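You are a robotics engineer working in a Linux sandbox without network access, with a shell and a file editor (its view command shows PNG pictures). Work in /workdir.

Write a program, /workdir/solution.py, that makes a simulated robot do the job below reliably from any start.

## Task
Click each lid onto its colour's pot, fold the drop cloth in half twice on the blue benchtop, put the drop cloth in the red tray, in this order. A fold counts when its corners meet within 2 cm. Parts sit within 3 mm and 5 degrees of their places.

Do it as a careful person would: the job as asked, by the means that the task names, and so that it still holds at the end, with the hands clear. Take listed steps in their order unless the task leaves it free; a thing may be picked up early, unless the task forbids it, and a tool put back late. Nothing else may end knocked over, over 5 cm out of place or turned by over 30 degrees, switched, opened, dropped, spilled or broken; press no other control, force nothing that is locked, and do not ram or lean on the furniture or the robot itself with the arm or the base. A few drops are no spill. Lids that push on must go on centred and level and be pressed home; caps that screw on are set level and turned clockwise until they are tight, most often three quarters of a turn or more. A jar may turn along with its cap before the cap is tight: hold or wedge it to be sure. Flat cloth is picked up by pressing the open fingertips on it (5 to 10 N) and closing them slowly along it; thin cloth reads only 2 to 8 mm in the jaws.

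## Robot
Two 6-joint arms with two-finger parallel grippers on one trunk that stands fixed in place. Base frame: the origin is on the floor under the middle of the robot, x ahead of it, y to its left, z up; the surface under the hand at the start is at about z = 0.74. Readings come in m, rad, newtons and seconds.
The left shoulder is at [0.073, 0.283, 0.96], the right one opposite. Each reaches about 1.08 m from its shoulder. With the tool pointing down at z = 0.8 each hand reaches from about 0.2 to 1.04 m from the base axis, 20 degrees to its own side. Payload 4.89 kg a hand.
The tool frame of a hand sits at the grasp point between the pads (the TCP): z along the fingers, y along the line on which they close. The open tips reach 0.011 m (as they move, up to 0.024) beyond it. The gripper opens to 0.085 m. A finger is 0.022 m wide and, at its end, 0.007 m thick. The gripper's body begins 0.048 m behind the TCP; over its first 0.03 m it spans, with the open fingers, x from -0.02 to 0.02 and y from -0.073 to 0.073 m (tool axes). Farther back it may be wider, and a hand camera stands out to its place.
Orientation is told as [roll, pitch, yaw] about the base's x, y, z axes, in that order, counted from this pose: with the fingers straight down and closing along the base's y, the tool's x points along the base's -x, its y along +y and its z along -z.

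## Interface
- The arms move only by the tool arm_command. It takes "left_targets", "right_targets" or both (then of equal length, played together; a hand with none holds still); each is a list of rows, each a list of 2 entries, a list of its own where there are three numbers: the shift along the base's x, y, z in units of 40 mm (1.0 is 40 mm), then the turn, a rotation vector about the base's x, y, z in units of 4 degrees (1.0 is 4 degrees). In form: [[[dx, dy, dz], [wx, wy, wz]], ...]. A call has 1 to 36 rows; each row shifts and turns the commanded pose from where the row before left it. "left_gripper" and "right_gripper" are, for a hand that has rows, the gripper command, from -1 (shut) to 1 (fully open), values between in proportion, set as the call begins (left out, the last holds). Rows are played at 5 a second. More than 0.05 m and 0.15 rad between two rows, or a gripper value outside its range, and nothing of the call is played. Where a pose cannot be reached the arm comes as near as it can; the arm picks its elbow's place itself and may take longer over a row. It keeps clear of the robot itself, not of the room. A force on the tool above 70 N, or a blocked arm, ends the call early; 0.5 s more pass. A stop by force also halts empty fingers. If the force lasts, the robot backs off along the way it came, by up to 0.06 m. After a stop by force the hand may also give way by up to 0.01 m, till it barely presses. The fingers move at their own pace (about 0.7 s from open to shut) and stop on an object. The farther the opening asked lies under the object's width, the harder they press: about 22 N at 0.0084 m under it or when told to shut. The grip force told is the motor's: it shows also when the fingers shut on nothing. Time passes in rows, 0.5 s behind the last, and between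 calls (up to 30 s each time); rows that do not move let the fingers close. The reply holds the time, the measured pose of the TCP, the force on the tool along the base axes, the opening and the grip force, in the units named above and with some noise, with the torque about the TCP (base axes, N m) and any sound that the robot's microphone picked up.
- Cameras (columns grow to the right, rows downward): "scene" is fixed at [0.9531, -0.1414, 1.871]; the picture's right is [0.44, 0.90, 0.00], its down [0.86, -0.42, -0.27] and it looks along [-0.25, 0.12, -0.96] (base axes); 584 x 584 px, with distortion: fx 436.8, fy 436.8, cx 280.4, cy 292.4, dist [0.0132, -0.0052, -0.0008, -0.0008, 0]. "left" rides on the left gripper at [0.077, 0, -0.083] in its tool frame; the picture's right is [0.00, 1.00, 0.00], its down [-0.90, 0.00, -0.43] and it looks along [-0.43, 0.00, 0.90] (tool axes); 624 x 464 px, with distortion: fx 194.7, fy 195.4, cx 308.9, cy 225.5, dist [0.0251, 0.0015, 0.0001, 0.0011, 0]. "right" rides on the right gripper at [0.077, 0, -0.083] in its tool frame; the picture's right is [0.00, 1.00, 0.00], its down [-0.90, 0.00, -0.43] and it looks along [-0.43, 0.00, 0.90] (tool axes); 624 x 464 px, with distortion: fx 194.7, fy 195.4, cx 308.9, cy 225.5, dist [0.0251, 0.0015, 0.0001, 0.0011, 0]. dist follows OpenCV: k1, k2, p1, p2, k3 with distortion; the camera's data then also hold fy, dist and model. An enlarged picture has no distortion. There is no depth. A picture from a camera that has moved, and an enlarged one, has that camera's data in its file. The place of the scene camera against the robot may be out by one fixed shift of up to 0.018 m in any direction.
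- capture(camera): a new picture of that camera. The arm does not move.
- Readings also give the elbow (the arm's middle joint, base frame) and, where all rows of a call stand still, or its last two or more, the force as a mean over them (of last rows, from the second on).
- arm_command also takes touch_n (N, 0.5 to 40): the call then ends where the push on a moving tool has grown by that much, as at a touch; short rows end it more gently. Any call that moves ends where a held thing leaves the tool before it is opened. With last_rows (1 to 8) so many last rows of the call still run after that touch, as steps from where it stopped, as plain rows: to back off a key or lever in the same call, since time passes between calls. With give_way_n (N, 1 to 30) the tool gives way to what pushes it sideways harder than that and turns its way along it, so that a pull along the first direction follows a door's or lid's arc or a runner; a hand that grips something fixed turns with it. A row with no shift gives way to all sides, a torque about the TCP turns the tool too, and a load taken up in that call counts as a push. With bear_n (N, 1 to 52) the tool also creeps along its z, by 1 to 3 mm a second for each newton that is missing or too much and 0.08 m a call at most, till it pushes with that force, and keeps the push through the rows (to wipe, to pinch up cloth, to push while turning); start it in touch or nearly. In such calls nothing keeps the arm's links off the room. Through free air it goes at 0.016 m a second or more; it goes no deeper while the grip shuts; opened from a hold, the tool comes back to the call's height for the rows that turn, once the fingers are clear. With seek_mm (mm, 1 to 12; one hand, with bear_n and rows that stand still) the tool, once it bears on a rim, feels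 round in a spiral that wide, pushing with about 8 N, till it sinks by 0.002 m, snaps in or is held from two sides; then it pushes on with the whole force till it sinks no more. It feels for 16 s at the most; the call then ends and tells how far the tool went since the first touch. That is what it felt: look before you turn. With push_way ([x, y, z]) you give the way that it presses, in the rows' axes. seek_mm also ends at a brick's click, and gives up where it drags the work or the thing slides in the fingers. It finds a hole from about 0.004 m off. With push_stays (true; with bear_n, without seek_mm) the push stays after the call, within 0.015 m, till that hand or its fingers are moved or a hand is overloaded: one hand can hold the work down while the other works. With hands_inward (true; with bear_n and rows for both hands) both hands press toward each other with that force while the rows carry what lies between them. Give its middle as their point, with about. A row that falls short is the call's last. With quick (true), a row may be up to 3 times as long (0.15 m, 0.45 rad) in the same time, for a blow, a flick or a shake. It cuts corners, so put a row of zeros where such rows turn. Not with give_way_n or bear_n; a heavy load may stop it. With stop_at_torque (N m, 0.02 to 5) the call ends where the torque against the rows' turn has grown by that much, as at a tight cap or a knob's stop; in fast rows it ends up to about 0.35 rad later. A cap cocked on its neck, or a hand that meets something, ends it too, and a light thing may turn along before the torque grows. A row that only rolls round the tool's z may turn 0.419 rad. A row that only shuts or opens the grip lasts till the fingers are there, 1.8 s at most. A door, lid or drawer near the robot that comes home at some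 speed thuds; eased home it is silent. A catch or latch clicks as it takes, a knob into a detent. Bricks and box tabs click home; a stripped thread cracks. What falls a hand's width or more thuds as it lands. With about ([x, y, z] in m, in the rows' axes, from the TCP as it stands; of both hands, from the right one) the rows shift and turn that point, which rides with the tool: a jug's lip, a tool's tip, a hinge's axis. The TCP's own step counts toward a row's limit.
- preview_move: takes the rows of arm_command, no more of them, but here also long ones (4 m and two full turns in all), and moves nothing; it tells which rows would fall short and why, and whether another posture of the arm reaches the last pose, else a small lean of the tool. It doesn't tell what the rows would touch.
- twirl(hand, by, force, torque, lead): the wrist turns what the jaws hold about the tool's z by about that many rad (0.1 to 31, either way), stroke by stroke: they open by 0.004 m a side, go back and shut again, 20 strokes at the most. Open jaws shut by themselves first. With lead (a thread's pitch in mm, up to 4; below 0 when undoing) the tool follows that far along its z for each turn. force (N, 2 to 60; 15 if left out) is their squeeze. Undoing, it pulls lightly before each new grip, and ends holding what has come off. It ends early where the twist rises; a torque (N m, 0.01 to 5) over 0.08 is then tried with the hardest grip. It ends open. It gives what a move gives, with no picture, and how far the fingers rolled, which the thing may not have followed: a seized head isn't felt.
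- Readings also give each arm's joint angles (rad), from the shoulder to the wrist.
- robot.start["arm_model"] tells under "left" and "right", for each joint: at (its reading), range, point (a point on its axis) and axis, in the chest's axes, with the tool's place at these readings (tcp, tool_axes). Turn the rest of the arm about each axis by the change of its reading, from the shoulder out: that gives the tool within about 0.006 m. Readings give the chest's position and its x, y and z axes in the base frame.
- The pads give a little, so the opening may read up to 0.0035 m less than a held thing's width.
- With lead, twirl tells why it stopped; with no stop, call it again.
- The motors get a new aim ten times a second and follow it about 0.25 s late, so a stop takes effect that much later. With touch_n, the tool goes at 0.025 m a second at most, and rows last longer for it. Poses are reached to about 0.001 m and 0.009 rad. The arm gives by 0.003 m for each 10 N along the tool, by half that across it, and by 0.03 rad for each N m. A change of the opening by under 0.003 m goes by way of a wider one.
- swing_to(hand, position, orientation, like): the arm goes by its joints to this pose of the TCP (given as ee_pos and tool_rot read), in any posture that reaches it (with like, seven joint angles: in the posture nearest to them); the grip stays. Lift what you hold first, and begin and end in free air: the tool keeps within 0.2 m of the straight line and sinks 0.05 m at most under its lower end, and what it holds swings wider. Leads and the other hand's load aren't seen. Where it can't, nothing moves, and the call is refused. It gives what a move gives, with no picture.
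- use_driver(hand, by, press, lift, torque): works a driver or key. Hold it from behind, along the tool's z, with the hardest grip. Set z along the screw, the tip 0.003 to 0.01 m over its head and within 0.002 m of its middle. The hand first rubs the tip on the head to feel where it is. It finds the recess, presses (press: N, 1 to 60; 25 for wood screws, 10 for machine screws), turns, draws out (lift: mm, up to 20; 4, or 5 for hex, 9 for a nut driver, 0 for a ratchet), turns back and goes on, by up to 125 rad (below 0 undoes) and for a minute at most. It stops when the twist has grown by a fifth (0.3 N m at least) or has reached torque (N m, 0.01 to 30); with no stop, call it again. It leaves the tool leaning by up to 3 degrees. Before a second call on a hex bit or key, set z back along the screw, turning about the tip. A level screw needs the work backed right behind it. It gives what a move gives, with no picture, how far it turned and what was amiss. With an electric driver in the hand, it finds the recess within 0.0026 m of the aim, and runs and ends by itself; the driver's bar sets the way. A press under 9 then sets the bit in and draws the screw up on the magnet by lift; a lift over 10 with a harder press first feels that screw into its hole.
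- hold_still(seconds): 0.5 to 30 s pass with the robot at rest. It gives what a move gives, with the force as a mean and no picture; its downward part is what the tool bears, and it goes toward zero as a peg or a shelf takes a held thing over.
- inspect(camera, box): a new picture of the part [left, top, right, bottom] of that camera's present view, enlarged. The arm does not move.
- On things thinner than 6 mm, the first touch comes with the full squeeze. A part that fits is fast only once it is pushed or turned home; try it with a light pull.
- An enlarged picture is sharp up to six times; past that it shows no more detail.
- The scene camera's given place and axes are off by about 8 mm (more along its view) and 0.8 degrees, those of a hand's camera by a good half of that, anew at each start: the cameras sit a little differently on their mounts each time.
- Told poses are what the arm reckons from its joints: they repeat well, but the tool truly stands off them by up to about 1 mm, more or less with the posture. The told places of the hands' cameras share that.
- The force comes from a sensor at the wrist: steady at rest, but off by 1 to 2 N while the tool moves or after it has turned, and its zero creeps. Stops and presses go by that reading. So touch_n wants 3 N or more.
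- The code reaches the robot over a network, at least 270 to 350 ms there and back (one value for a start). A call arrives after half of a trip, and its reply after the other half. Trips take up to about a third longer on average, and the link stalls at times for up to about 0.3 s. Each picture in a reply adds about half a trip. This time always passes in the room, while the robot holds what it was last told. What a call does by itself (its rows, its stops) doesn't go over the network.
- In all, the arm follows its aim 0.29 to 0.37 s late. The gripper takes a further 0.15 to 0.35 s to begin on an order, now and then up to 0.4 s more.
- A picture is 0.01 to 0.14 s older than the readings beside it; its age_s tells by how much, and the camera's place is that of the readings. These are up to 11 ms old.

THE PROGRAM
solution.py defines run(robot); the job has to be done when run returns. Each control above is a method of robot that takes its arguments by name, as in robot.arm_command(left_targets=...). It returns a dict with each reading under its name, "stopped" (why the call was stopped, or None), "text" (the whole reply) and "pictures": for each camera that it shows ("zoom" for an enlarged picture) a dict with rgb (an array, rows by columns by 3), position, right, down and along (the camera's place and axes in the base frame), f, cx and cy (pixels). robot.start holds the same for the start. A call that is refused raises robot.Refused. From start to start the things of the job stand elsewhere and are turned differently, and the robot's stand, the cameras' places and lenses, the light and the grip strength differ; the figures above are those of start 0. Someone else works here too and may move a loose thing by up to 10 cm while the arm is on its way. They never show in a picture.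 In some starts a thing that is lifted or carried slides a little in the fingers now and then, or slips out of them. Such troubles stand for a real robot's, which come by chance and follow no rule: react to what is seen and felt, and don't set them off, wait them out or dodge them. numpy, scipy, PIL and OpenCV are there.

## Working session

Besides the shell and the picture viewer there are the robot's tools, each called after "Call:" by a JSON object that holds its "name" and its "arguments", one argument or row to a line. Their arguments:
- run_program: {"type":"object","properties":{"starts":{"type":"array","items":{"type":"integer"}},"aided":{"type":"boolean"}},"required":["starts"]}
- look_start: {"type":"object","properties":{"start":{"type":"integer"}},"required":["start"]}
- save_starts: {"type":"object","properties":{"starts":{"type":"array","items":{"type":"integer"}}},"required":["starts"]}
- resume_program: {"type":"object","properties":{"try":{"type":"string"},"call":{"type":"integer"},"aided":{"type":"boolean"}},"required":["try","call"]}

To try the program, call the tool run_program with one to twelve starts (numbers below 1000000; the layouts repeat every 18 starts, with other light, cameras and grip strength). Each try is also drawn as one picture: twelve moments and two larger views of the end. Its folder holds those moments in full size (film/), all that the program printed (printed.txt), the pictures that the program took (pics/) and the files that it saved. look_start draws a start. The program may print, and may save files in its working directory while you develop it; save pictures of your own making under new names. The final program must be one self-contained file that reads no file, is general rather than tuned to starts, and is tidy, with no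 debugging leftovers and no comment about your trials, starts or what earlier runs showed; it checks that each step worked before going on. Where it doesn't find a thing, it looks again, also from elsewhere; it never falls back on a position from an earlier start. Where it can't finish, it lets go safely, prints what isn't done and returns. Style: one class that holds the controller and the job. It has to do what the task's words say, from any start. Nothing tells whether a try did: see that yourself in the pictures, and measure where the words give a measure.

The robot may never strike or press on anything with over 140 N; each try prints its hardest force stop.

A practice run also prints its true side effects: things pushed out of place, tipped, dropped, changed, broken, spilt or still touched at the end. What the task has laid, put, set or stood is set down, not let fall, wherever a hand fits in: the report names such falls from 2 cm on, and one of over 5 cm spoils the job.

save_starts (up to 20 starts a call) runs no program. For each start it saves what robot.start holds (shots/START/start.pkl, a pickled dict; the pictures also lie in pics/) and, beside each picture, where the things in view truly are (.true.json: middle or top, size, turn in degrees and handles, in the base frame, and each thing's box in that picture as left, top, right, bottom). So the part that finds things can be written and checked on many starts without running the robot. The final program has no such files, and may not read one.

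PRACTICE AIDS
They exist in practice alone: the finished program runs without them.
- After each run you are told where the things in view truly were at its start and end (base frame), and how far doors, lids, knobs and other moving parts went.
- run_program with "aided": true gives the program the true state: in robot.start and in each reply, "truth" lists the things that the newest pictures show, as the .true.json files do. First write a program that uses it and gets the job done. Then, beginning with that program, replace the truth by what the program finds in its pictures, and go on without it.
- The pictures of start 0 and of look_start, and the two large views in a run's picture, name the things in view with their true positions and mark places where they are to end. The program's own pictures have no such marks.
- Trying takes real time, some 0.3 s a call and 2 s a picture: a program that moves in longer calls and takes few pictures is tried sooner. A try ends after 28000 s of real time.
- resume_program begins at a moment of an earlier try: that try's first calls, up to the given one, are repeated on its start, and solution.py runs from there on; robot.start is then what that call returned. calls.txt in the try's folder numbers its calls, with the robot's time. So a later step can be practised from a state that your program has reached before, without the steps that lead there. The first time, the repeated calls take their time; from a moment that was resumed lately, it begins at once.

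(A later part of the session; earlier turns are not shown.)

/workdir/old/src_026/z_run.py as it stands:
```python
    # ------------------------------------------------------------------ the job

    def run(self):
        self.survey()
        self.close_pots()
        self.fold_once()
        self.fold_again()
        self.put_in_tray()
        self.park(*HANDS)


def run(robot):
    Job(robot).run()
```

```bash
cd /workdir && cat src/b_see.py
```

```text
    # ------------------------------------------------------------------ pictures

    def look(self, camera, part=None):
        if part is None:
            return self.prepare(camera, self.robot.capture(camera=camera)["pictures"][camera])
        return self.prepare(camera, self.robot.inspect(camera=camera, box=part)["pictures"]["zoom"])

    def look_from_above(self, middle, half):
        """The scene camera's enlarged picture of a square of the bench."""
        whole = dict(self.robot.start["pictures"]["scene"], camera="scene", mount=np.eye(3))
        columns, rows = self.project(whole, self.grid(level(middle), half, half, half))
        size = np.array(np.shape(whole["rgb"])[1::-1])
        first = np.clip([columns.min(), rows.min()], 0, size - 100)
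        last = np.clip([columns.max(), rows.max()], 100, size)
        return self.look("scene", [int(side) for side in (*first, *last)])

    def look_by_hand(self, hand, target, distance, yaw=0.0):
        """Brings the hand's camera before the target, with the fingers shut and out of the way."""
        def pose(lean):
            axes = attitude(yaw, lean)
            return level(target) - distance * attitude(yaw, lean + 8)[:, 2] + axes @ (TIP * Z - CAMERA), axes

        self.travel({hand: pose(self.first_in_reach(hand, pose, (12, 22, 32)))}, 0.0)
        return self.look(hand, WIDE)

    def prepare(self, camera, picture):
        """Adds what later steps need: the mount's axes and log colours relative to the bench's."""
        log = np.log(cv2.GaussianBlur(np.asarray(picture["rgb"], np.float32), (0, 0), 0.6) + 8)
        some = cv2.blur(log, (3, 3))[::3, ::3].reshape(-1, 3)
        blueness = some[:, 2] - some[:, 0]
        counts, steps = np.histogram(blueness, np.arange(0, 0.75, 0.02), weights=np.exp(8 * blueness.clip(0, 0.3)))
        commonest = steps[np.argmax(ndimage.gaussian_filter1d(counts, 1))] + 0.01
        apart = np.abs(blueness - commonest)
        bench = np.median(some[apart <= apart.min() + 0.04], axis=0)
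        mount = self.pose(camera)[1] if camera in HANDS else np.eye(3)
        return dict(picture, camera=camera, mount=mount, tone=log - bench)

    def viewpoint(self, picture):
        """The camera's place and axes (as rows), with the error of its mount taken out."""
        shift, twist = self.mount_error[picture["camera"]].reshape(2, 3) @ picture["mount"].T
        axes = np.array([picture["right"], picture["down"], picture["along"]])
        return picture["position"] + shift, Rotation.from_rotvec(twist).apply(axes)

    def project(self, picture, points):
        eye, axes = self.viewpoint(picture)
        local = (points - eye) @ axes.T
        depth = np.maximum(local[..., 2], 1e-3)
        x, y = np.clip(local[..., 0] / depth, -4, 4), np.clip(local[..., 1] / depth, -4, 4)
        k1, k2, p1, p2, k3 = picture.get("dist", np.zeros(5))
        r2 = x * x + y * y
        radial = 1 + r2 * (k1 + r2 * (k2 + r2 * k3))
        x, y = (x * radial + 2 * p1 * x * y + p2 * (r2 + 2 * x * x),
                y * radial + 2 * p2 * x * y + p1 * (r2 + 2 * y * y))
        return picture["cx"] + picture["f"] * x, picture["cy"] + picture.get("fy", picture["f"]) * y

    def tones(self, picture, points):
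        """The colours seen at a two-dimensional array of points; NaN outside the picture."""
        columns, rows = self.project(picture, points)
        return cv2.remap(picture["tone"], columns.astype(np.float32), rows.astype(np.float32),
                         cv2.INTER_LINEAR, borderValue=(np.nan,) * 3)

    @staticmethod
    def grid(middle, half_u, half_v, step, u=X):
        """A level array of points: rows advance along u, columns to its left."""
        along, across = (step * np.arange(-round(half / step), round(half / step) + 1) for half in (half_u, half_v))
        return middle + along[:, None, None] * u + across[None, :, None] * np.cross(Z, u)

    def fit_mounts(self, pictures, middle):
        """Finds the mount errors at which all pictures agree on where the cloth's paint spots lie."""
        step, patch, search = 0.001, 18, 40
        points = self.grid(level(middle, CLOTH_TOP), 0.19, 0.24, step)
        flats = [cv2.GaussianBlur(np.nan_to_num(self.tones(p, points)), (0, 0), 1.2) for p in pictures]
        border = patch + search
        inner = flats[0].mean(axis=2)[border:-border, border:-border]
        sightings = []
        for spot, (j, i) in enumerate(cv2.goodFeaturesToTrack(inner, 60, 0.01, 22, blockSize=15)[:, 0].astype(int) + border):
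            template = flats[0][i - patch:i + patch + 1, j - patch:j + patch + 1]
            for index, flat in enumerate(flats):
                match = cv2.matchTemplate(flat[i - border:i + border + 1, j - border:j + border + 1],
                                          template, cv2.TM_CCOEFF_NORMED)
                if match.max() > 0.9:
                    sightings.append((spot, index, points[i, j] + step * level(self.summit(match) - search, 0)))
        spots, indices, places = map(np.array, zip(*sightings))
        cameras = list(self.mount_error)
        owner = np.array([cameras.index(pictures[k]["camera"]) for k in indices])
        mounts = np.array([pictures[k]["mount"] for k in indices])
        eyes = np.array([pictures[k]["position"] for k in indices])
        usual = np.outer([1.0, 0.6, 0.6], [0.01] * 3 + [0.012] * 3)

        def disagreement(scaled):
            errors = (scaled.reshape(3, 6) * usual)[owner]
            origins = eyes + np.einsum("nij,nj->ni", mounts, errors[:, :3])
            rays = Rotation.from_rotvec(np.einsum("nij,nj->ni", mounts, errors[:, 3:])).apply(places - eyes)
            hits = (origins + rays * ((CLOTH_TOP - origins[:, 2]) / rays[:, 2])[:, None])[:, :2]
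            means = np.column_stack([np.bincount(spots, c) / np.bincount(spots) for c in hits.T])
            return np.r_[(hits - means[spots]).ravel() / 0.0005, scaled]

        rough = least_squares(disagreement, np.zeros(18), loss="soft_l1")
        fine = least_squares(disagreement, rough.x, loss="cauchy")
        self.mount_error = dict(zip(cameras, fine.x.reshape(3, 6) * usual))
        agreeing = np.linalg.norm(fine.fun[:-18].reshape(-1, 2), axis=1) < 2
        return np.bincount(indices[agreeing], minlength=len(pictures)).min() >= 8

    @staticmethod
    def summit(score):
        """The row and column of the highest score, to a fraction of a cell."""
        i, j = np.clip(np.unravel_index(np.argmax(score), score.shape), 1, np.array(score.shape) - 2)
        lines = np.array([score[i - 1:i + 2, j], score[i, j - 1:j + 2]])
        bend = np.maximum(2 * lines[:, 1] - lines[:, 0] - lines[:, 2], 1e-9)
        return np.array([i, j]) + np.clip((lines[:, 2] - lines[:, 0]) / (2 * bend), -1, 1)

    # ------------------------------------------------------------------ finding lids and pots

    @staticmethod
    def unshaded(tone):
        """A colour with its brightness played down, so that shade counts for little."""
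        return tone - 0.7 * tone.mean(axis=-1, keepdims=True)

    @staticmethod
    def hue(tone):
        """A unit vector for a strong colour and about zero for black, whatever the sheen on it."""
        colour = np.exp(tone) * BENCH_COLOUR
        chroma = colour - colour.mean()
        return chroma / max(np.linalg.norm(chroma), 40)

    def circles(self, picture, middle, half, radius):
        """Rough middles of round outlines of this radius, at the height of the given middle."""
        step = 0.0015
        points = self.grid(middle, half, half, step)
        flat = cv2.GaussianBlur(np.nan_to_num(self.unshaded(self.tones(picture, points))), (0, 0), 0.8)
        du, dv = np.gradient(flat, axis=(0, 1))
        uu, vv, uv = (du * du).sum(axis=2), (dv * dv).sum(axis=2), (du * dv).sum(axis=2)
        offsets = self.grid(np.zeros(3), radius + 0.004, radius + 0.004, step)
        ring = np.exp(-((np.linalg.norm(offsets, axis=2) - radius) / step) ** 2)
        angle = 2 * np.arctan2(offsets[..., 1], offsets[..., 0])
        score = sum(cv2.filter2D(part / (uu + vv + 0.002), -1, ring * wave(angle) / ring.sum())
                    for part, wave in ((uu - vv, np.cos), (2 * uv, np.sin)))
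        peaks = (score > 0.4) & (score == ndimage.maximum_filter(score, round(2 * radius / step)))
        return points[peaks][np.argsort(-score[peaks])]

    def fit_disc(self, picture, top, radius, height=0.0):
        """Fits the outline of a standing cylinder of one colour: (middle of its top, colour, share seen)."""
        angles = np.radians(np.arange(0, 360, 5))
        normals = np.column_stack([np.cos(angles), np.sin(angles), 0 * angles])
        eye = self.viewpoint(picture)[0]
        for span in (0.005, 0.0025):
            inside = np.nan_to_num(self.tones(picture, top + normals[:, None] * np.linspace(0.2, 0.75, 6)[:, None] * radius))
            tone = np.median(inside, axis=(0, 1))
            facing = normals @ (eye - top) > radius
            radii = radius + span * np.linspace(-1.5, 1.5, 31)
            rays = (top - height * facing[:, None] * Z)[:, None] + normals[:, None] * radii[:, None]
            change = np.nan_to_num(self.unshaded(self.tones(picture, rays) - tone))
            outside = change[np.arange(len(rays)), 18 + np.linalg.norm(change[:, 18:], axis=2).argmax(axis=1)]
            beyond = np.clip(np.einsum("nrc,nc->nr", change, outside) / ((outside ** 2).sum(axis=1)[:, None] + 0.01), 0, 1)
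            rise = ndimage.gaussian_filter1d(beyond, 1.5, axis=1, order=1).clip(0)
            shifts = self.grid(np.zeros(3), span, span, span / 10)
            score = sum(np.interp(radius + shifts @ normal, radii, row) for normal, row in zip(normals, rise))
            top = top + level(self.summit(score) - 10, 0) * span / 10
        edged = np.mean(beyond[:, 15:24].max(axis=1) - beyond[:, :8].max(axis=1) > 0.5)
        even = np.mean(np.linalg.norm((np.exp(inside) - np.exp(tone)) * BENCH_COLOUR, axis=2) < 25)
        return top, self.hue(tone), edged * even

    # ------------------------------------------------------------------ finding bench, cloth and tray

    def surfaces(self, picture, points):
        """Masks that tell what is seen at the points."""
        tone = cv2.GaussianBlur(self.tones(picture, points), (3, 3), 0)
        light, warm, red = tone.mean(axis=2), tone[..., 0] - tone[..., 2], tone[..., 0] - tone[..., 1]
        tinge = red - 0.52 * warm               # zero from the bench's blue through its glare to white
        bench = (np.abs(tinge) < 0.06) & (warm > -0.15) & (warm < 0.38) & (light > -0.9)
        tray = (red > 0.85) & (red > 0.72 * warm) & (light < 0.25)
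        cream = (light > 0.05) & (warm > 0.47) & (tinge < -0.02) & (np.abs(red - 0.31) < 0.17)
        paint = (light > -0.3) & (np.abs(tinge) > 0.06) | (light > 0.1) & (warm > 0.64)
        return {"bench": bench, "tray": tray, "cream": cream, "cloth": cream | paint & ~tray}

    @staticmethod
    def box(mask, points, least_area):
        """The rectangle round a mask's main parts (near right, near left, far left, far right), or None."""
        labels, count = ndimage.label(ndimage.binary_opening(mask, np.ones((3, 3))))
        areas = np.bincount(labels.ravel())[1:] * np.sum((points[1, 0] - points[0, 0]) ** 2)
        if count == 0 or areas.max() < least_area:
            return None
        kept = points[np.isin(labels, 1 + np.flatnonzero(areas > 0.15 * areas.max()))]
        corners = cv2.boxPoints(cv2.minAreaRect(kept[:, :2].astype(np.float32)))
        order = np.argsort([-heading(c) for c in corners - corners.mean(axis=0)])
        corners = np.array([level(c) for c in corners[order]])
        return np.roll(corners, -np.argmax([unit(side)[1] for side in np.roll(corners, -1, axis=0) - corners]), axis=0)

    @staticmethod
    def frame(corners):
        """A four-sided outline's forward and leftward axes, its depth and its width."""
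        across = corners[1] + corners[2] - corners[0] - corners[3]
        u = np.cross(unit(across), Z)
        return u, unit(across), (corners[2] + corners[3] - corners[0] - corners[1]) @ u / 2, np.linalg.norm(across) / 2

    def cloth_corner(self, picture, corner, way_a, way_b, span=0.015):
        """A corner from the two edges that run away from it along the given ways, or None."""
        for inward, along in ((way_a, way_b), (way_b, way_a), (way_a, way_b)):
            points = self.grid(level(corner, CLOTH_TOP) + 0.04 * along, span + 0.005, 0.03, 0.001, -inward)
            share = self.surfaces(picture, points)["cloth"].mean(axis=1)
            edge = int(np.argmax(np.cumsum(share - 0.4)))
            if not 2 < edge < len(share) - 3:
                return None
            corner = corner - inward * 0.001 * (edge + 1 - len(share) // 2)
        return corner

    def find_bench(self, picture):
        """The corners of the bench, which the robot faces squarely."""
        points = self.grid(level([1.0, 0.0]), 0.7, 1.1, 0.004)
        blue = self.surfaces(picture, points)["bench"]
        if blue.mean() < 0.05:
            return None
        rows, columns = (np.flatnonzero(count > 0.3 * count.max())[[0, -1]] for count in (blue.sum(axis=1), blue.sum(axis=0)))
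        return points[rows[[0, 0, 1, 1]], columns[[0, 1, 1, 0]]]

    def find_front(self, picture, y):
        """Sets the bench's front edge exactly, from a near picture of it."""
        points = self.grid(level([self.bench[0, 0], y]), 0.03, 0.2, 0.001)
        share = self.surfaces(picture, points)["bench"].mean(axis=1)
        if share.max() > 0.1 > 2 * share.min():
            self.bench[:2, 0] = points[np.argmax(share > share.max() / 2), 0, 0]

    def find_cloth(self, picture):
        """The corners of the cloth, open or folded, if all of it is in view."""
        points = self.bench_grid(CLOTH_TOP)
        corners = self.box(self.surfaces(picture, points)["cream"], points, 0.008)
        if corners is None or not self.in_view(picture, corners):
            return None
        fine = [self.cloth_corner(picture, c, unit(corners[k - 1] - c), unit(corners[k - 3] - c))
                for k, c in enumerate(corners)]
        return np.array([c if f is None else f for c, f in zip(corners, fine)])

    def find_tray(self, picture):
        """The tray's corners. What looks red both at its foot and at its rim is its footprint."""
        foot, rim = self.bench_grid(BENCH + 0.004), self.bench_grid(BENCH + TRAY_HEIGHT)
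        corners = self.box(self.surfaces(picture, foot)["tray"] & self.surfaces(picture, rim)["tray"], foot, 0.006)
        if corners is None or np.abs(np.sort(self.frame(corners)[2:]) - np.sort(TRAY_SIZE)).max() > 0.02:
            return None
        return corners

    def bench_grid(self, z):
        u, _, depth, width = self.frame(self.bench)
        return self.grid(level(self.bench.mean(axis=0), z), depth / 2 + 0.05, width / 2 + 0.1, 0.002, u)

    def in_view(self, picture, corners):
        middle = corners.mean(axis=0)
        return bool(np.isfinite(self.tones(picture, middle + 1.02 * (corners - middle)[None])).all())
```

```bash
cd /workdir && cat src/c_lids.py src/z_run.py
```

```text
    # ------------------------------------------------------------------ getting to know the bench

    def search(self, find, what, hand, guess):
        """Looks where a thing should be, then from above, then along the bench."""
        if guess is not None:
            found = find(self.look_by_hand(hand, guess.mean(axis=0), 0.36))
            if found is not None:
                return found
        self.park(*HANDS)
        found = find(self.look("scene"))
        for y in (-0.5, -0.25, 0.0, 0.25):
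            if found is None:
                found = find(self.look_by_hand(hand, [0.8, y], 0.42, 60 * (y - 0.4 * SIDE[hand])))
        if found is None:
            raise RuntimeError(f"{what} is nowhere to be seen")
        return found

    def survey(self):
        """Finds bench, cloth and tray, and sets the three cameras right against the cloth's pattern."""
        self.bench = self.search(self.find_bench, "the bench", "right", None)
        self.cloth = self.search(self.find_cloth, "the cloth", "right", None)
        for _ in range(2):
            self.mount_error = {camera: np.zeros(6) for camera in self.mount_error}
            middle = self.cloth.mean(axis=0)
            self.park(*HANDS)
            pictures = [self.look_from_above(middle, 0.25)]
            for hand, side in SIDE.items():
                pictures += [self.look_by_hand(hand, middle - 0.02 * X + 0.07 * side * Y, distance, side * yaw)
                             for distance, yaw in ((0.27, 50), (0.17, -10), (0.27, -70))]
                self.park(hand)
            if self.fit_mounts(pictures, middle):
                self.bench = self.search(self.find_bench, "the bench", "right", None)
                self.tray = self.search(self.find_tray, "the tray", "right", None)
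                self.cloth = self.search(self.find_cloth, "the cloth", "right", None)
                return
            self.cloth = self.search(self.find_cloth, "the cloth", "right", None)
        raise RuntimeError("the cameras do not agree on where the cloth lies")

    # ------------------------------------------------------------------ lids

    def discs(self, views, z, radius, height, least):
        """The round things of one kind in pictures of squares of the bench, the clearest first."""
        fits = [self.fit_disc(picture, rough, radius, height)
                for picture, middle in views for rough in self.circles(picture, level(middle, z), 0.28, radius)]
        found = []
        for place, hue, share in sorted(fits, key=lambda fit: -fit[2]):
            if share > least and all(np.linalg.norm(place - other["place"]) > 0.03 for other in found):
                found.append({"place": place, "hue": hue, "share": share})
        return found

    def disc_near(self, picture, thing, radius, height):
        """The exact place of a lid or pot if it is still about where it was, else None."""
        for rough in self.circles(picture, thing["place"], 0.05, radius):
            place, hue, share = self.fit_disc(picture, rough, radius, height)
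            if share > 0.55 and alike(hue, thing["hue"]) and np.linalg.norm(place - thing["place"]) < 0.025:
                return place
        return None

    def find_lids_and_pots(self, by_hand):
        """Brings the list of pots up to date and returns the lids that lie loose."""
        squares = [self.bench[0] + part * (self.bench[1] - self.bench[0]) + 0.24 * X for part in (0.8, 0.5)]
        if by_hand:
            views = [(self.look_by_hand("left", middle - 0.05 * X, 0.42), middle) for middle in squares]
        else:
            self.park(*HANDS)
            views = [(self.look_from_above(middle, 0.28), middle) for middle in squares]
        for seen in self.discs(views, BENCH + POT_HEIGHT, PAINT_RADIUS, 0.0, 0.7)[::-1]:
            if outside(self.cloth, seen["place"]) > 0:
                pot = self.pot_for(seen)
                if pot is None:
                    self.pots.append(dict(seen, closed=False))
                elif seen["share"] > 0.85 or not pot["closed"]:
                    pot.update(place=seen["place"], closed=False)
        return [lid for lid in self.discs(views, BENCH + LID_HEIGHT, LID_RADIUS, LID_HEIGHT, 0.45)
                if not any(alike(lid["hue"], pot["hue"]) if pot["closed"]
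                           else np.linalg.norm(level(lid["place"]) - level(pot["place"])) < 0.03 for pot in self.pots)]

    def pot_for(self, thing):
        return next((pot for pot in self.pots if alike(pot["hue"], thing["hue"])), None)

    def free_yaw(self, lid, others):
        """The turn of the hand at which the open fingers keep clear of cloth, pots and other lids."""
        def merit(yaw):
            fingers = [level(lid["place"]) + turn(Z, yaw) @ [x, y, 0] for x in (-0.013, 0, 0.011) for y in (-0.036, 0.036)]
            rooms = [outside(self.cloth, finger) for finger in fingers]
            for things, radius in ((others, LID_RADIUS + 0.003), (self.pots, 0.045)):
                rooms += [np.linalg.norm(finger - level(thing["place"])) - radius for finger in fingers for thing in things]
            return min(*rooms, 0.012) - abs(yaw) * 3e-5

        return max(range(-90, 91, 10), key=merit)

    def close_pot(self, lid, pot, others):
        """Takes the lid to its pot and presses it on. False if things were not as seen or it did not click."""
        hand, yaw = "left", self.free_yaw(lid, others)
        beyond = pot["place"] + 0.033 * X
        lean = self.first_in_reach(hand, lambda lean: (beyond + 0.02 * Z, attitude(0, lean)), (12, 18, 24, 30))

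        def at(place, rise, yaw=0.0):
            """The pose that holds a lid level over this place, risen so far from the bench."""
            return {hand: (level(place, BENCH + 0.0005 + 0.011 * np.sin(np.radians(lean)) + rise), attitude(yaw, lean))}

        if not self.travel(at(lid["place"], 0.056, yaw), 0.054):
            return False
        home = self.disc_near(self.look(hand, CLOSE), lid, LID_RADIUS, LID_HEIGHT)
        if home is None:
            return False
        self.move(at(home, 0.03, yaw), step=0.015)
        if not self.move(at(home, 0.0, yaw), step=0.005, rest=1, touch_n=8):
            return False
        self.move(at(home, 0.0, yaw), opening=0.025)
        if not self.holds_lid(hand):
            self.move(self.shifted([hand], 0), opening=0.054)
            return False
        self.move(at(home, 0.046, yaw), at(beyond, 0.046), step=0.03, rest=1)
        mouth = self.disc_near(self.look(hand, CLOSE), pot, PAINT_RADIUS, 0.0) if self.holds_lid(hand) else None
        if mouth is not None:
            self.move(at(mouth, 0.045), step=0.02, rest=1)
            pot.update(place=mouth, closed=self.holds_lid(hand) and self.press_home(hand, at(mouth, SEAT - 0.008)))
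        if not pot["closed"] and self.holds_lid(hand):
            self.move(at(self.aim[hand][0], 0.048), step=0.02)
            self.move(at(home, 0.046, yaw), at(home, 0.025, yaw), step=0.03)
            self.move(at(home, 0.0, yaw), step=0.003, touch_n=4)
        self.move(self.shifted([hand], 0), opening=0.049)
        self.move(self.shifted([hand], 0.035 * Z), step=0.02)
        return pot["closed"]

    def holds_lid(self, hand):
        return abs(self.opening(hand) - 2 * LID_RADIUS) < 0.004

    def press_home(self, hand, below):
        """Touches down and presses. True if the lid clicked."""
        for step, force in ((0.002, 4), (0.001, 15)):
            self.move(below, step=step, touch_n=force)
            if "snap" in self.reply["text"]:
                return True
        return False

    def close_pots(self):
        fruitless = 0
        while fruitless < 6:
            lids = self.find_lids_and_pots(by_hand=fruitless % 3 == 2)
            if self.pots and all(pot["closed"] for pot in self.pots) and (not lids or fruitless > 2):
                return
            fruitless += 1
            while lids:
                lid = lids.pop(0)
                pot = self.pot_for(lid)
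                if pot is not None and not pot["closed"] and self.close_pot(lid, pot, lids):
                    fruitless = 0
        raise RuntimeError("a lid or its pot was not found, or the lid would not click on")

    # ------------------------------------------------------------------ the job

    def release(self):
        """Lowers whatever the hands still hold until it lies on something, lets it go and lifts the hands."""
        hands = [hand for hand in HANDS if self.holds_lid(hand) or 0.001 < self.opening(hand) < 0.012]
        if hands:
            self.move({hand: (level(self.aim[hand][0], BENCH + 0.012), self.aim[hand][1]) for hand in hands},
                      step=0.01, touch_n=5)
            self.move(self.shifted(hands, 0), opening=0.054)
            self.move(self.shifted(hands, 0.07 * Z), step=0.02)

    def handle_cloth(self):
        """Does the step that the cloth's state calls for, again if it has left the cloth as it was."""
        steps, attempts = (self.fold_once, self.fold_again, self.put_in_tray), [0, 0, 0]
        self.park("left")
        self.tray = self.search(self.find_tray, "the tray", "right", self.tray)
        while (done := self.cloth_steps_done()) < len(steps):
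            self.to_do = STEPS[1 + done:]
            if attempts[done] == 5:
                raise RuntimeError("the cloth could not be taken up")
            try:
                steps[done](attempts[done])
            except RuntimeError as trouble:
                print(f"Looking again, since {trouble}.")
                self.release()
            attempts[done] += 1

    def run(self):
        try:
            self.survey()
            self.close_pots()
            self.to_do = STEPS[1:]
            self.handle_cloth()
            print("The lids are on, and the cloth lies folded twice in the tray.")
        except (RuntimeError, self.robot.Refused) as trouble:
            print(f"Not done: {'; '.join(self.to_do)}. Reason: {trouble}.")
            self.release()
        self.park(*HANDS)


def run(robot):
    Job(robot).run()
```

```bash
cd /workdir && cat src/d_cloth.py
```

```text
    # ------------------------------------------------------------------ handling cloth

    def holds_cloth(self, *hands):
        return all(self.opening(hand) > 0.001 for hand in hands)

    @staticmethod
    def over(poses, opening, height):
        """The poses at which the lowest edges of the open fingertips stand this high over the bench."""
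        short = TIP - np.interp(opening, (0.021, 0.042, 0.051, 0.064, 0.085), (0.0245, 0.0225, 0.021, 0.0182, 0.011))
        return {hand: (level(place, BENCH + height - short + 0.011 * abs(axes[2, 0])), axes)
                for hand, (place, axes) in poses.items()}

    def hover(self, poses, opening):
        if not self.travel(self.over(poses, opening, 0.045), opening):
            raise RuntimeError("the cloth is out of reach")

    def corner_stays(self, hand, index):
        """Whether this corner of the cloth is still where it was seen last."""
        corner, before, after = self.cloth[[index, index - 1, index - 3]]
        seen = self.cloth_corner(self.look(hand), corner, unit(before - corner), unit(after - corner))
        return seen is not None and np.linalg.norm(seen - corner) < 0.012

    def set_on(self, poses, opening, force, height):
        """Sets the hovering fingertips down. Returns for each hand the options that keep it pressing."""
        self.move(self.shifted(poses, 0), rest=2)
        presses = {hand: {"bear_n": max(1.0, force + self.reply[hand + "_force"][2]), "push_way": [0, 0, -1]}
                   for hand in poses}
        self.move(self.over(poses, opening, height), step=0.01, rest=1)
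        for hand, press in presses.items():
            self.move(self.shifted([hand], 0), rest=1, **press)
        return presses

    def pinch(self, poses, opening, force):
        """Presses the open fingertips down astride an edge and shuts them along the bench."""
        for hand, press in self.set_on(poses, opening, force, 0.002).items():
            self.move(self.shifted([hand], 0), opening=0.0005, rest=1, **press)
        self.move({hand: (self.aim[hand][0] + 0.012 * Z, axes) for hand, (_, axes) in poses.items()},
                  opening=0.0, step=0.005, rest=1)
        return self.holds_cloth(*poses)

    def carry(self, *waypoints, step=0.014, rest=1):
        hands = list(waypoints[0])
        if not self.move(*waypoints, step=step, rest=rest) and self.holds_cloth(*hands):
            self.move(waypoints[-1], step=step, rest=rest)
        if not self.holds_cloth(*hands):
            raise RuntimeError("the cloth slipped out of the fingers")

    def let_go(self, hands, outward, opening=0.053):
        """Opens the fingers while drawing them off the edge, so that it lies down flat, and lifts them."""
        self.move(self.shifted(hands, 0), opening=0.016)
        self.move(self.shifted(hands, outward), opening=opening, step=0.0075)
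        self.move(self.shifted(hands, 0.06 * Z), step=0.02)

    def pat(self, hand, corner, along, inward, floor):
        """Presses out the crease that the fingers left beside the open corner."""
        poses = {hand: (corner + 0.04 * along + 0.022 * inward, attitude((heading(along) + 45) % 180 - 135))}
        self.hover(poses, 0.04)
        self.set_on(poses, 0.04, 12, floor + 0.007)
        self.move(self.shifted([hand], 0.05 * Z), opening=0.046, step=0.015)

    def slide(self, hand, place, yaw, shift, twist):
        """Shifts and turns the cloth, with all its layers, under the spread fingertips."""
        poses = {hand: (place, attitude(yaw))}
        self.hover(poses, 0.08)
        press = self.set_on(poses, 0.08, 8, 0.007)[hand]
        start = self.aim[hand][0]
        rows = 2 + int(max(np.linalg.norm(shift) / 0.008, abs(twist) / 3.2))
        self.play({hand: [(start + part * shift, attitude(yaw + part * twist))
                          for part in np.clip(np.arange(-1, rows + 3) / rows, 0, 1)]}, **press)
        self.move(self.shifted([hand], 0.05 * Z), opening=0.085, step=0.015)
        self.cloth = self.cloth + shift

    # ------------------------------------------------------------------ folding

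    def strip_place(self, width):
        """The middle of the folded cloth's open edge: near the bench's front, between tray and pots."""
        front = self.bench[0, 0] + 0.042
        rim = np.concatenate(np.linspace(self.tray, np.roll(self.tray, 1, axis=0), 30))
        right = max(rim[rim[:, 0] < front + 0.19, 1], default=rim[:, 1].max()) + width / 2
        left = min(pot["place"][1] for pot in self.pots) - 0.043 - width / 2
        return level([front, np.clip(left, right + 0.05, right + 0.08)])

    def lower_edge(self, expected, width):
        """The two corners that already lie on the bench, if the edge between them lies straight."""
        left, right = (self.cloth_corner(self.look(hand, WIDE), expected + side * width / 2 * Y, X, -side * Y, span=0.025)
                       for hand, side in SIDE.items())
        if left is None or right is None or abs(np.linalg.norm(left - right) - width) > 0.012:
            return None
        return left, right

    def fold_once(self, attempt):
        """Lifts the cloth by its near edge, lays the hanging half down and brings the held half back over it."""
        inside, from_side, opening = 0.034, 0.035, 0.042
        u, v, depth, width = self.frame(self.cloth)
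        index = {"right": 0, "left": 1}
        grips = {hand: (self.cloth[index[hand]] + (inside - opening / 2) * u - side * from_side * v,
                        attitude(heading(u) - 90 * side)) for hand, side in SIDE.items()}
        self.hover(grips, opening)
        if attempt < 2 and not any(self.corner_stays(hand, index[hand]) for hand in HANDS):
            return
        if not self.pinch(grips, opening, 7 + attempt):
            self.let_go(HANDS, -0.021 * u)
            return
        left, right = (self.aim[hand][0] for hand in HANDS)
        span, hang = np.linalg.norm(left - right) - 0.004, depth - inside

        def both(middle, u, forward, height, lean=0.0):
            v = np.cross(Z, u)
            return {hand: (level(middle, BENCH + height) + forward * u + side * span / 2 * v,
                           turn(v, -lean) @ attitude(heading(u) - 90 * side)) for hand, side in SIDE.items()}

        start, edge = (left + right) / 2, self.strip_place(width)
        self.carry(both(start, u, 0.02, 0.1), both(start, u, 0.02, hang + 0.02), step=0.025, rest=0)
        for _ in range(3):
            self.carry(*(both(edge, X, *point) for point in ((-0.1, hang + 0.02), (-0.1, hang - 0.04), (0.08, hang - 0.04),
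                                                             (0.18, hang - 0.13, 15), (0.14, 0.11, 10))))
            ends = self.lower_edge(edge, width)
            if ends is not None:
                break
            self.carry(both(edge, X, 0.06, hang + 0.02), rest=0)
        else:
            raise RuntimeError("the cloth's lower half would not lie flat")
        edge, u = np.mean(ends, axis=0), np.cross(unit(ends[0] - ends[1]), Z)
        self.carry(*(both(edge, u, inside + 0.001 + forward, height)
                     for forward, height in ((0.048, 0.075), (0.008, 0.04), (0, 0.028))), step=0.012)
        self.let_go(HANDS, -0.018 * u)
        self.cloth = self.cloth - self.cloth.mean(axis=0) + edge + depth / 4 * u

    def fold_again(self, attempt):
        """Carries the strip's left end over to its right end, rolling the hand so that the end falls outward."""
        inside, from_corner, opening, roll = 0.04, 0.06, 0.049, 36
        u, v, depth, _ = self.frame(self.cloth)
        place = self.cloth[1] + from_corner * u - (inside - opening / 2) * v

        def rolled(degrees):
            return turn(u, degrees) @ attitude(heading(u))

        hand = self.hand_for((place + 0.05 * Z, rolled(-3.5)))
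        goal = self.cloth[0] + from_corner * u + 0.02 * v + 0.09 * Z
        lacking = self.first_in_reach(hand, lambda shift: (goal + shift * Y, rolled(roll)), np.arange(0, 0.28, 0.03))
        if lacking:
            self.slide(hand, self.cloth[1] + depth / 2 * u - 0.12 * v, heading(u), (lacking + 0.01) * Y, 0)
            return
        grip = {hand: (place, rolled(-3.5))}
        self.hover(grip, opening)
        if attempt < 3 and not self.corner_stays(hand, 1):
            return
        if not self.pinch(grip, opening, 8 + 2 * attempt):
            self.let_go([hand], 0.021 * v)
            return
        start = level(self.aim[hand][0])

        def lifted(*points):
            return ({hand: (start - inward * v + height * Z, rolled(0))} for inward, height in points)

        self.carry(*lifted((0.02, 0.055), (0.07, 0.085)))
        if not self.is_bare(hand, start - 0.038 * u - 0.005 * v):
            self.carry(*lifted((0.02, 0.05), (0, 0.025)))
            self.let_go([hand], 0.021 * v)
            return
        self.cloth = self.cloth + 0.015 * v                 # the shutting fingers draw the strip along
        way = self.cloth[0] - self.cloth[1] + 0.072 * v
        self.carry(*({hand: (start + way * (0.25 * (1 - np.cos(np.pi * t)) + 0.5 * t)
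                             + Z * (0.012 + 0.012 * t + 0.42 * np.linalg.norm(way) * np.sin(np.pi * t)),
                             rolled(np.interp(t, (0.3, 0.8), (0, roll))))} for t in np.linspace(0.36, 1, 17)), step=0.025)
        self.let_go([hand], 0.008 * Z - 0.034 * v, 0.04)
        self.pat(hand, self.cloth[0], u, v, 0.0)
        self.cloth = self.cloth + way / 4

    def is_bare(self, hand, spot):
        """Whether no layer of cloth stayed behind on this spot of the bench."""
        return self.surfaces(self.look(hand), self.grid(level(spot), 0.01, 0.01, 0.001))["bench"].mean() > 0.7

    # ------------------------------------------------------------------ into the tray

    def follow_tray(self, picture):
        """Takes the tray's place from a picture, if all of the tray shows in it."""
        seen = self.find_tray(picture)
        if seen is not None:
            self.tray = seen
        return seen is not None

    def open_end(self):
        """The folded cloth's open end, which points right or to the robot: its middle and the way in from it."""
        middles = (self.cloth + np.roll(self.cloth, 1, axis=0)) / 2
        ends = max(middles[::2], middles[1::2], key=lambda pair: np.linalg.norm(pair[1] - pair[0]))
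        near, far = sorted(ends, key=lambda end: end @ (X + Y))
        return near, unit(far - near)

    def slide_over_edge(self, overhang):
        """Turns the folded cloth's open end to the robot and lets it stand out over the bench's front."""
        end, inward = self.open_end()
        y = np.clip(self.cloth[:, 1].mean() + 0.02 * inward[1], -0.16, 0.0)
        for _ in range(4):
            middle, goal = end + 0.09 * inward, level([self.bench[0, 0] - overhang + 0.09, y])
            hand = self.hand_for((middle + 0.06 * Z, attitude(heading(inward) - 90)))
            self.slide(hand, middle, heading(inward) - 90, goal - middle, -heading(inward))
            picture = self.look_by_hand(hand, [self.bench[0, 0] + 0.04, y], 0.3, -90)
            self.find_front(picture, y)
            seen = self.find_cloth(picture)
            self.cloth = self.search(self.find_cloth, "the cloth", hand, None) if seen is None else seen
            end, inward = self.open_end()
            if abs(self.bench[0, 0] - overhang - end[0]) < 0.004 and abs(heading(inward)) < 4:
                return
        raise RuntimeError("the folded cloth would not slide to the bench's edge")

    def scoop(self, hand, edge):
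        """Lifts what stands out over the bench's edge with the lower finger and shuts the upper one on it."""
        opening = 0.06

        def pose(lean, back, rise):
            axes = turn(Y, -lean) @ attitude(-90)
            return edge - back * X + rise * Z + axes @ [0, opening / 2, 0.005], axes

        lean = self.first_in_reach(hand, lambda lean: pose(lean, 0.075, -0.022), range(65, 40, -5))
        self.travel({hand: pose(lean, 0.055, -0.022)}, opening)
        self.move({hand: pose(lean, 0.004, -0.022)}, step=0.01, rest=1)
        self.move({hand: pose(lean, 0.004, -0.003)}, step=0.005)
        self.move(self.shifted([hand], 0), opening=0.0, rest=5)

    def put_in_tray(self, attempt):
        """Lifts the folded cloth by its open end and lays it down lengthwise in the tray."""
        hand, overhang, from_corner = "right", 0.02, 0.05
        self.slide_over_edge(overhang)
        self.park("left")
        _, _, length, breadth = self.frame(self.cloth)
        self.scoop(hand, level([self.bench[0, 0], self.cloth[1, 1] - from_corner]))
        if self.opening(hand) < (FOUR_LAYERS if attempt < 2 else 0.001):
            self.move(self.shifted([hand], 0), opening=0.03)
            self.move(self.shifted([hand], -0.06 * X), step=0.01)
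            return
        (start, axes), hang = self.aim[hand], length - overhang - 0.005
        self.carry({hand: (start + 0.02 * X + 0.045 * Z, turn(Y, 14) @ axes)},
                   {hand: (start + 0.08 * X + (hang + 0.05) * Z, turn(Y, -30) @ attitude(-90))})

        def over_tray(forward, height, least_lean):
            """The hand leans back about as it did at the bench's edge, which keeps the layers flush."""
            way, across, depth, width = self.frame(self.tray)
            u = way if depth > width else across
            v, askew = np.cross(Z, u), forward / hang           # held off its middle, the cloth hangs askew
            place = (self.tray.mean(axis=0) + (breadth / 2 - from_corner) * (1 - askew) * v
                     + (length / 2 - hang + forward) * u + height * Z)

            def pose(lean):
                return place, turn(Z, heading(u) - 8 * askew) @ turn(Y, -lean) @ attitude(-90)

            return {hand: pose(self.first_in_reach(hand, pose, range(least_lean, 66, 10)))}

        self.carry(over_tray(hang, hang + 0.07, 30))
        if not self.follow_tray(self.look(hand)):
            self.follow_tray(self.look("scene"))
        self.carry(*(over_tray(*point) for point in ((hang, hang + 0.07, 52), (hang, hang + 0.02, 52),
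                                                     (hang - 0.045, hang - 0.02, 52), (0.035, 0.07, 52),
                                                     (0.01, 0.042, 45), (-0.003, 0.032, 45))))
        self.let_go([hand], 0.008 * Z - 0.02 * unit(level(self.aim[hand][1][:, 1], 0)), 0.036)
        self.cloth = self.search(self.find_cloth, "the cloth", hand, self.tray)
        end, inward = self.open_end()
        self.pat(hand, end + breadth / 2 * np.cross(Z, inward), np.cross(inward, Z), inward, TRAY_FLOOR)

    def cloth_steps_done(self):
        """Tells by the cloth's outline how many of its three steps are done. Corners that miss enlarge it."""
        def find_both(picture):
            self.follow_tray(picture)
            return self.find_cloth(picture)

        hand = self.hand_for((level([self.bench[0, 0] + 0.1, self.cloth[:, 1].mean()]) + 0.06 * Z, attitude()))
        sizes = np.repeat(np.divide(CLOTH_SIZE, [(1, 1), (2, 1), (2, 2)]), 2, axis=1)
        for guess in (self.cloth, None):
            self.cloth = self.search(find_both, "the cloth", hand, guess)
            sides = np.sort(np.linalg.norm(self.cloth - np.roll(self.cloth, 1, axis=0), axis=1))
            misfits = np.abs(sides - sizes).max(axis=1)
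            if misfits.min() < 0.025:
                break
        else:
            raise RuntimeError("the cloth's corners do not meet")
        folds = int(np.argmin(misfits))
        if outside(self.tray, self.cloth.mean(axis=0)) > 0.05:
            return folds
        if folds < 2 or max(outside(self.tray, corner) for corner in self.cloth) > 0.005:
            raise RuntimeError("the cloth lies over the tray's rim")
        return folds + 1
```

```bash
cd /workdir && python3 - <<'E'
p='src/b_see.py'; s=open(p).read()
old='''        sightings = []
        for spot, (j, i) in enumerate(cv2.goodFeaturesToTrack(inner, 60, 0.01, 22, blockSize=15)[:, 0].astype(int) + border):
'''
new='''        features = cv2.goodFeaturesToTrack(inner, 60, 0.01, 22, blockSize=15)
        if features is None:
            return False
        sightings = []
        for spot, (j, i) in enumerate(features[:, 0].astype(int) + border):
'''
assert old in s
open(p,'w').write(s.replace(old,new))
E
./mk tools/dev.py; cat tools/tr.py
```

```text
947 solution.py
"""trace of the cloth's corner gaps through a run"""
import re,glob,sys,numpy as np
f=lambda x:','.join(str(int(round(a))) for a in x)
for d in sorted(sum((glob.glob(f'runs/{r}' if '_' in r else f'runs/{r}_*') for r in sys.argv[1:]),[])):
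    out=[]; last=None; op=''; xb=None
    for l in open(d+'/log.txt'):
        m=re.search(r'op ([\d.]+)',l)
        if m: op='/'.join('%.1f'%(1000*float(x)) for x in re.findall(r'op ([\d.]+)',l)) if 'CLOTH' not in l else op
        if l.startswith('VARIANT'): out.append(l[8:].strip().replace("'",'').replace(' ',''))
        elif 'CLOTH' in l:
            c=np.array(eval(re.search(r'CLOTH (\[\[.*\]\])',l)[1])); a=np.linalg.norm(c[0]-c[1]); b=np.linalg.norm(c[1]-c[2])
            if b>100 or 100<a<370: continue
            s='[L %s R %s]'%(f(c[0]-c[3]),f(c[1]-c[2])) if a>100 else '[z%d %s]'%(c[2,2],' '.join(f(c[i]-c[2]) for i in(1,0,3)))
            if last is None or np.abs(c-last).max()>1: out.append(s)
            last=c
        elif l.startswith('=>'):
            w=l.split()
            if w[1] in('pinch','scoop'): out.append(w[1]+':'+op)
            elif w[1] in('corner_stays','is_bare','lower_edge','find_cloth','find_tray','close_pot','disc_near','fit_mounts') and w[2] in('False','None'): out.append('!'+w[1])
            elif w[1]=='pat': out.append('pat')
            elif w[1]=='cloth_steps_done': out.append('#'+w[2])
        elif 'stopped' in l or 'out of reach' in l: out.append('<%s:%s>'%(l.split()[0],'reach' if 'out of reach' in l else 'left' if 'held thing' in l else 'touch' if 'touch' in l else 'STOP'))
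        elif 'Error' in l and not l.startswith(' '): out.append(l.strip())
    print(d[5:],' '.join(o for o in out if ':touch>' not in o))
```

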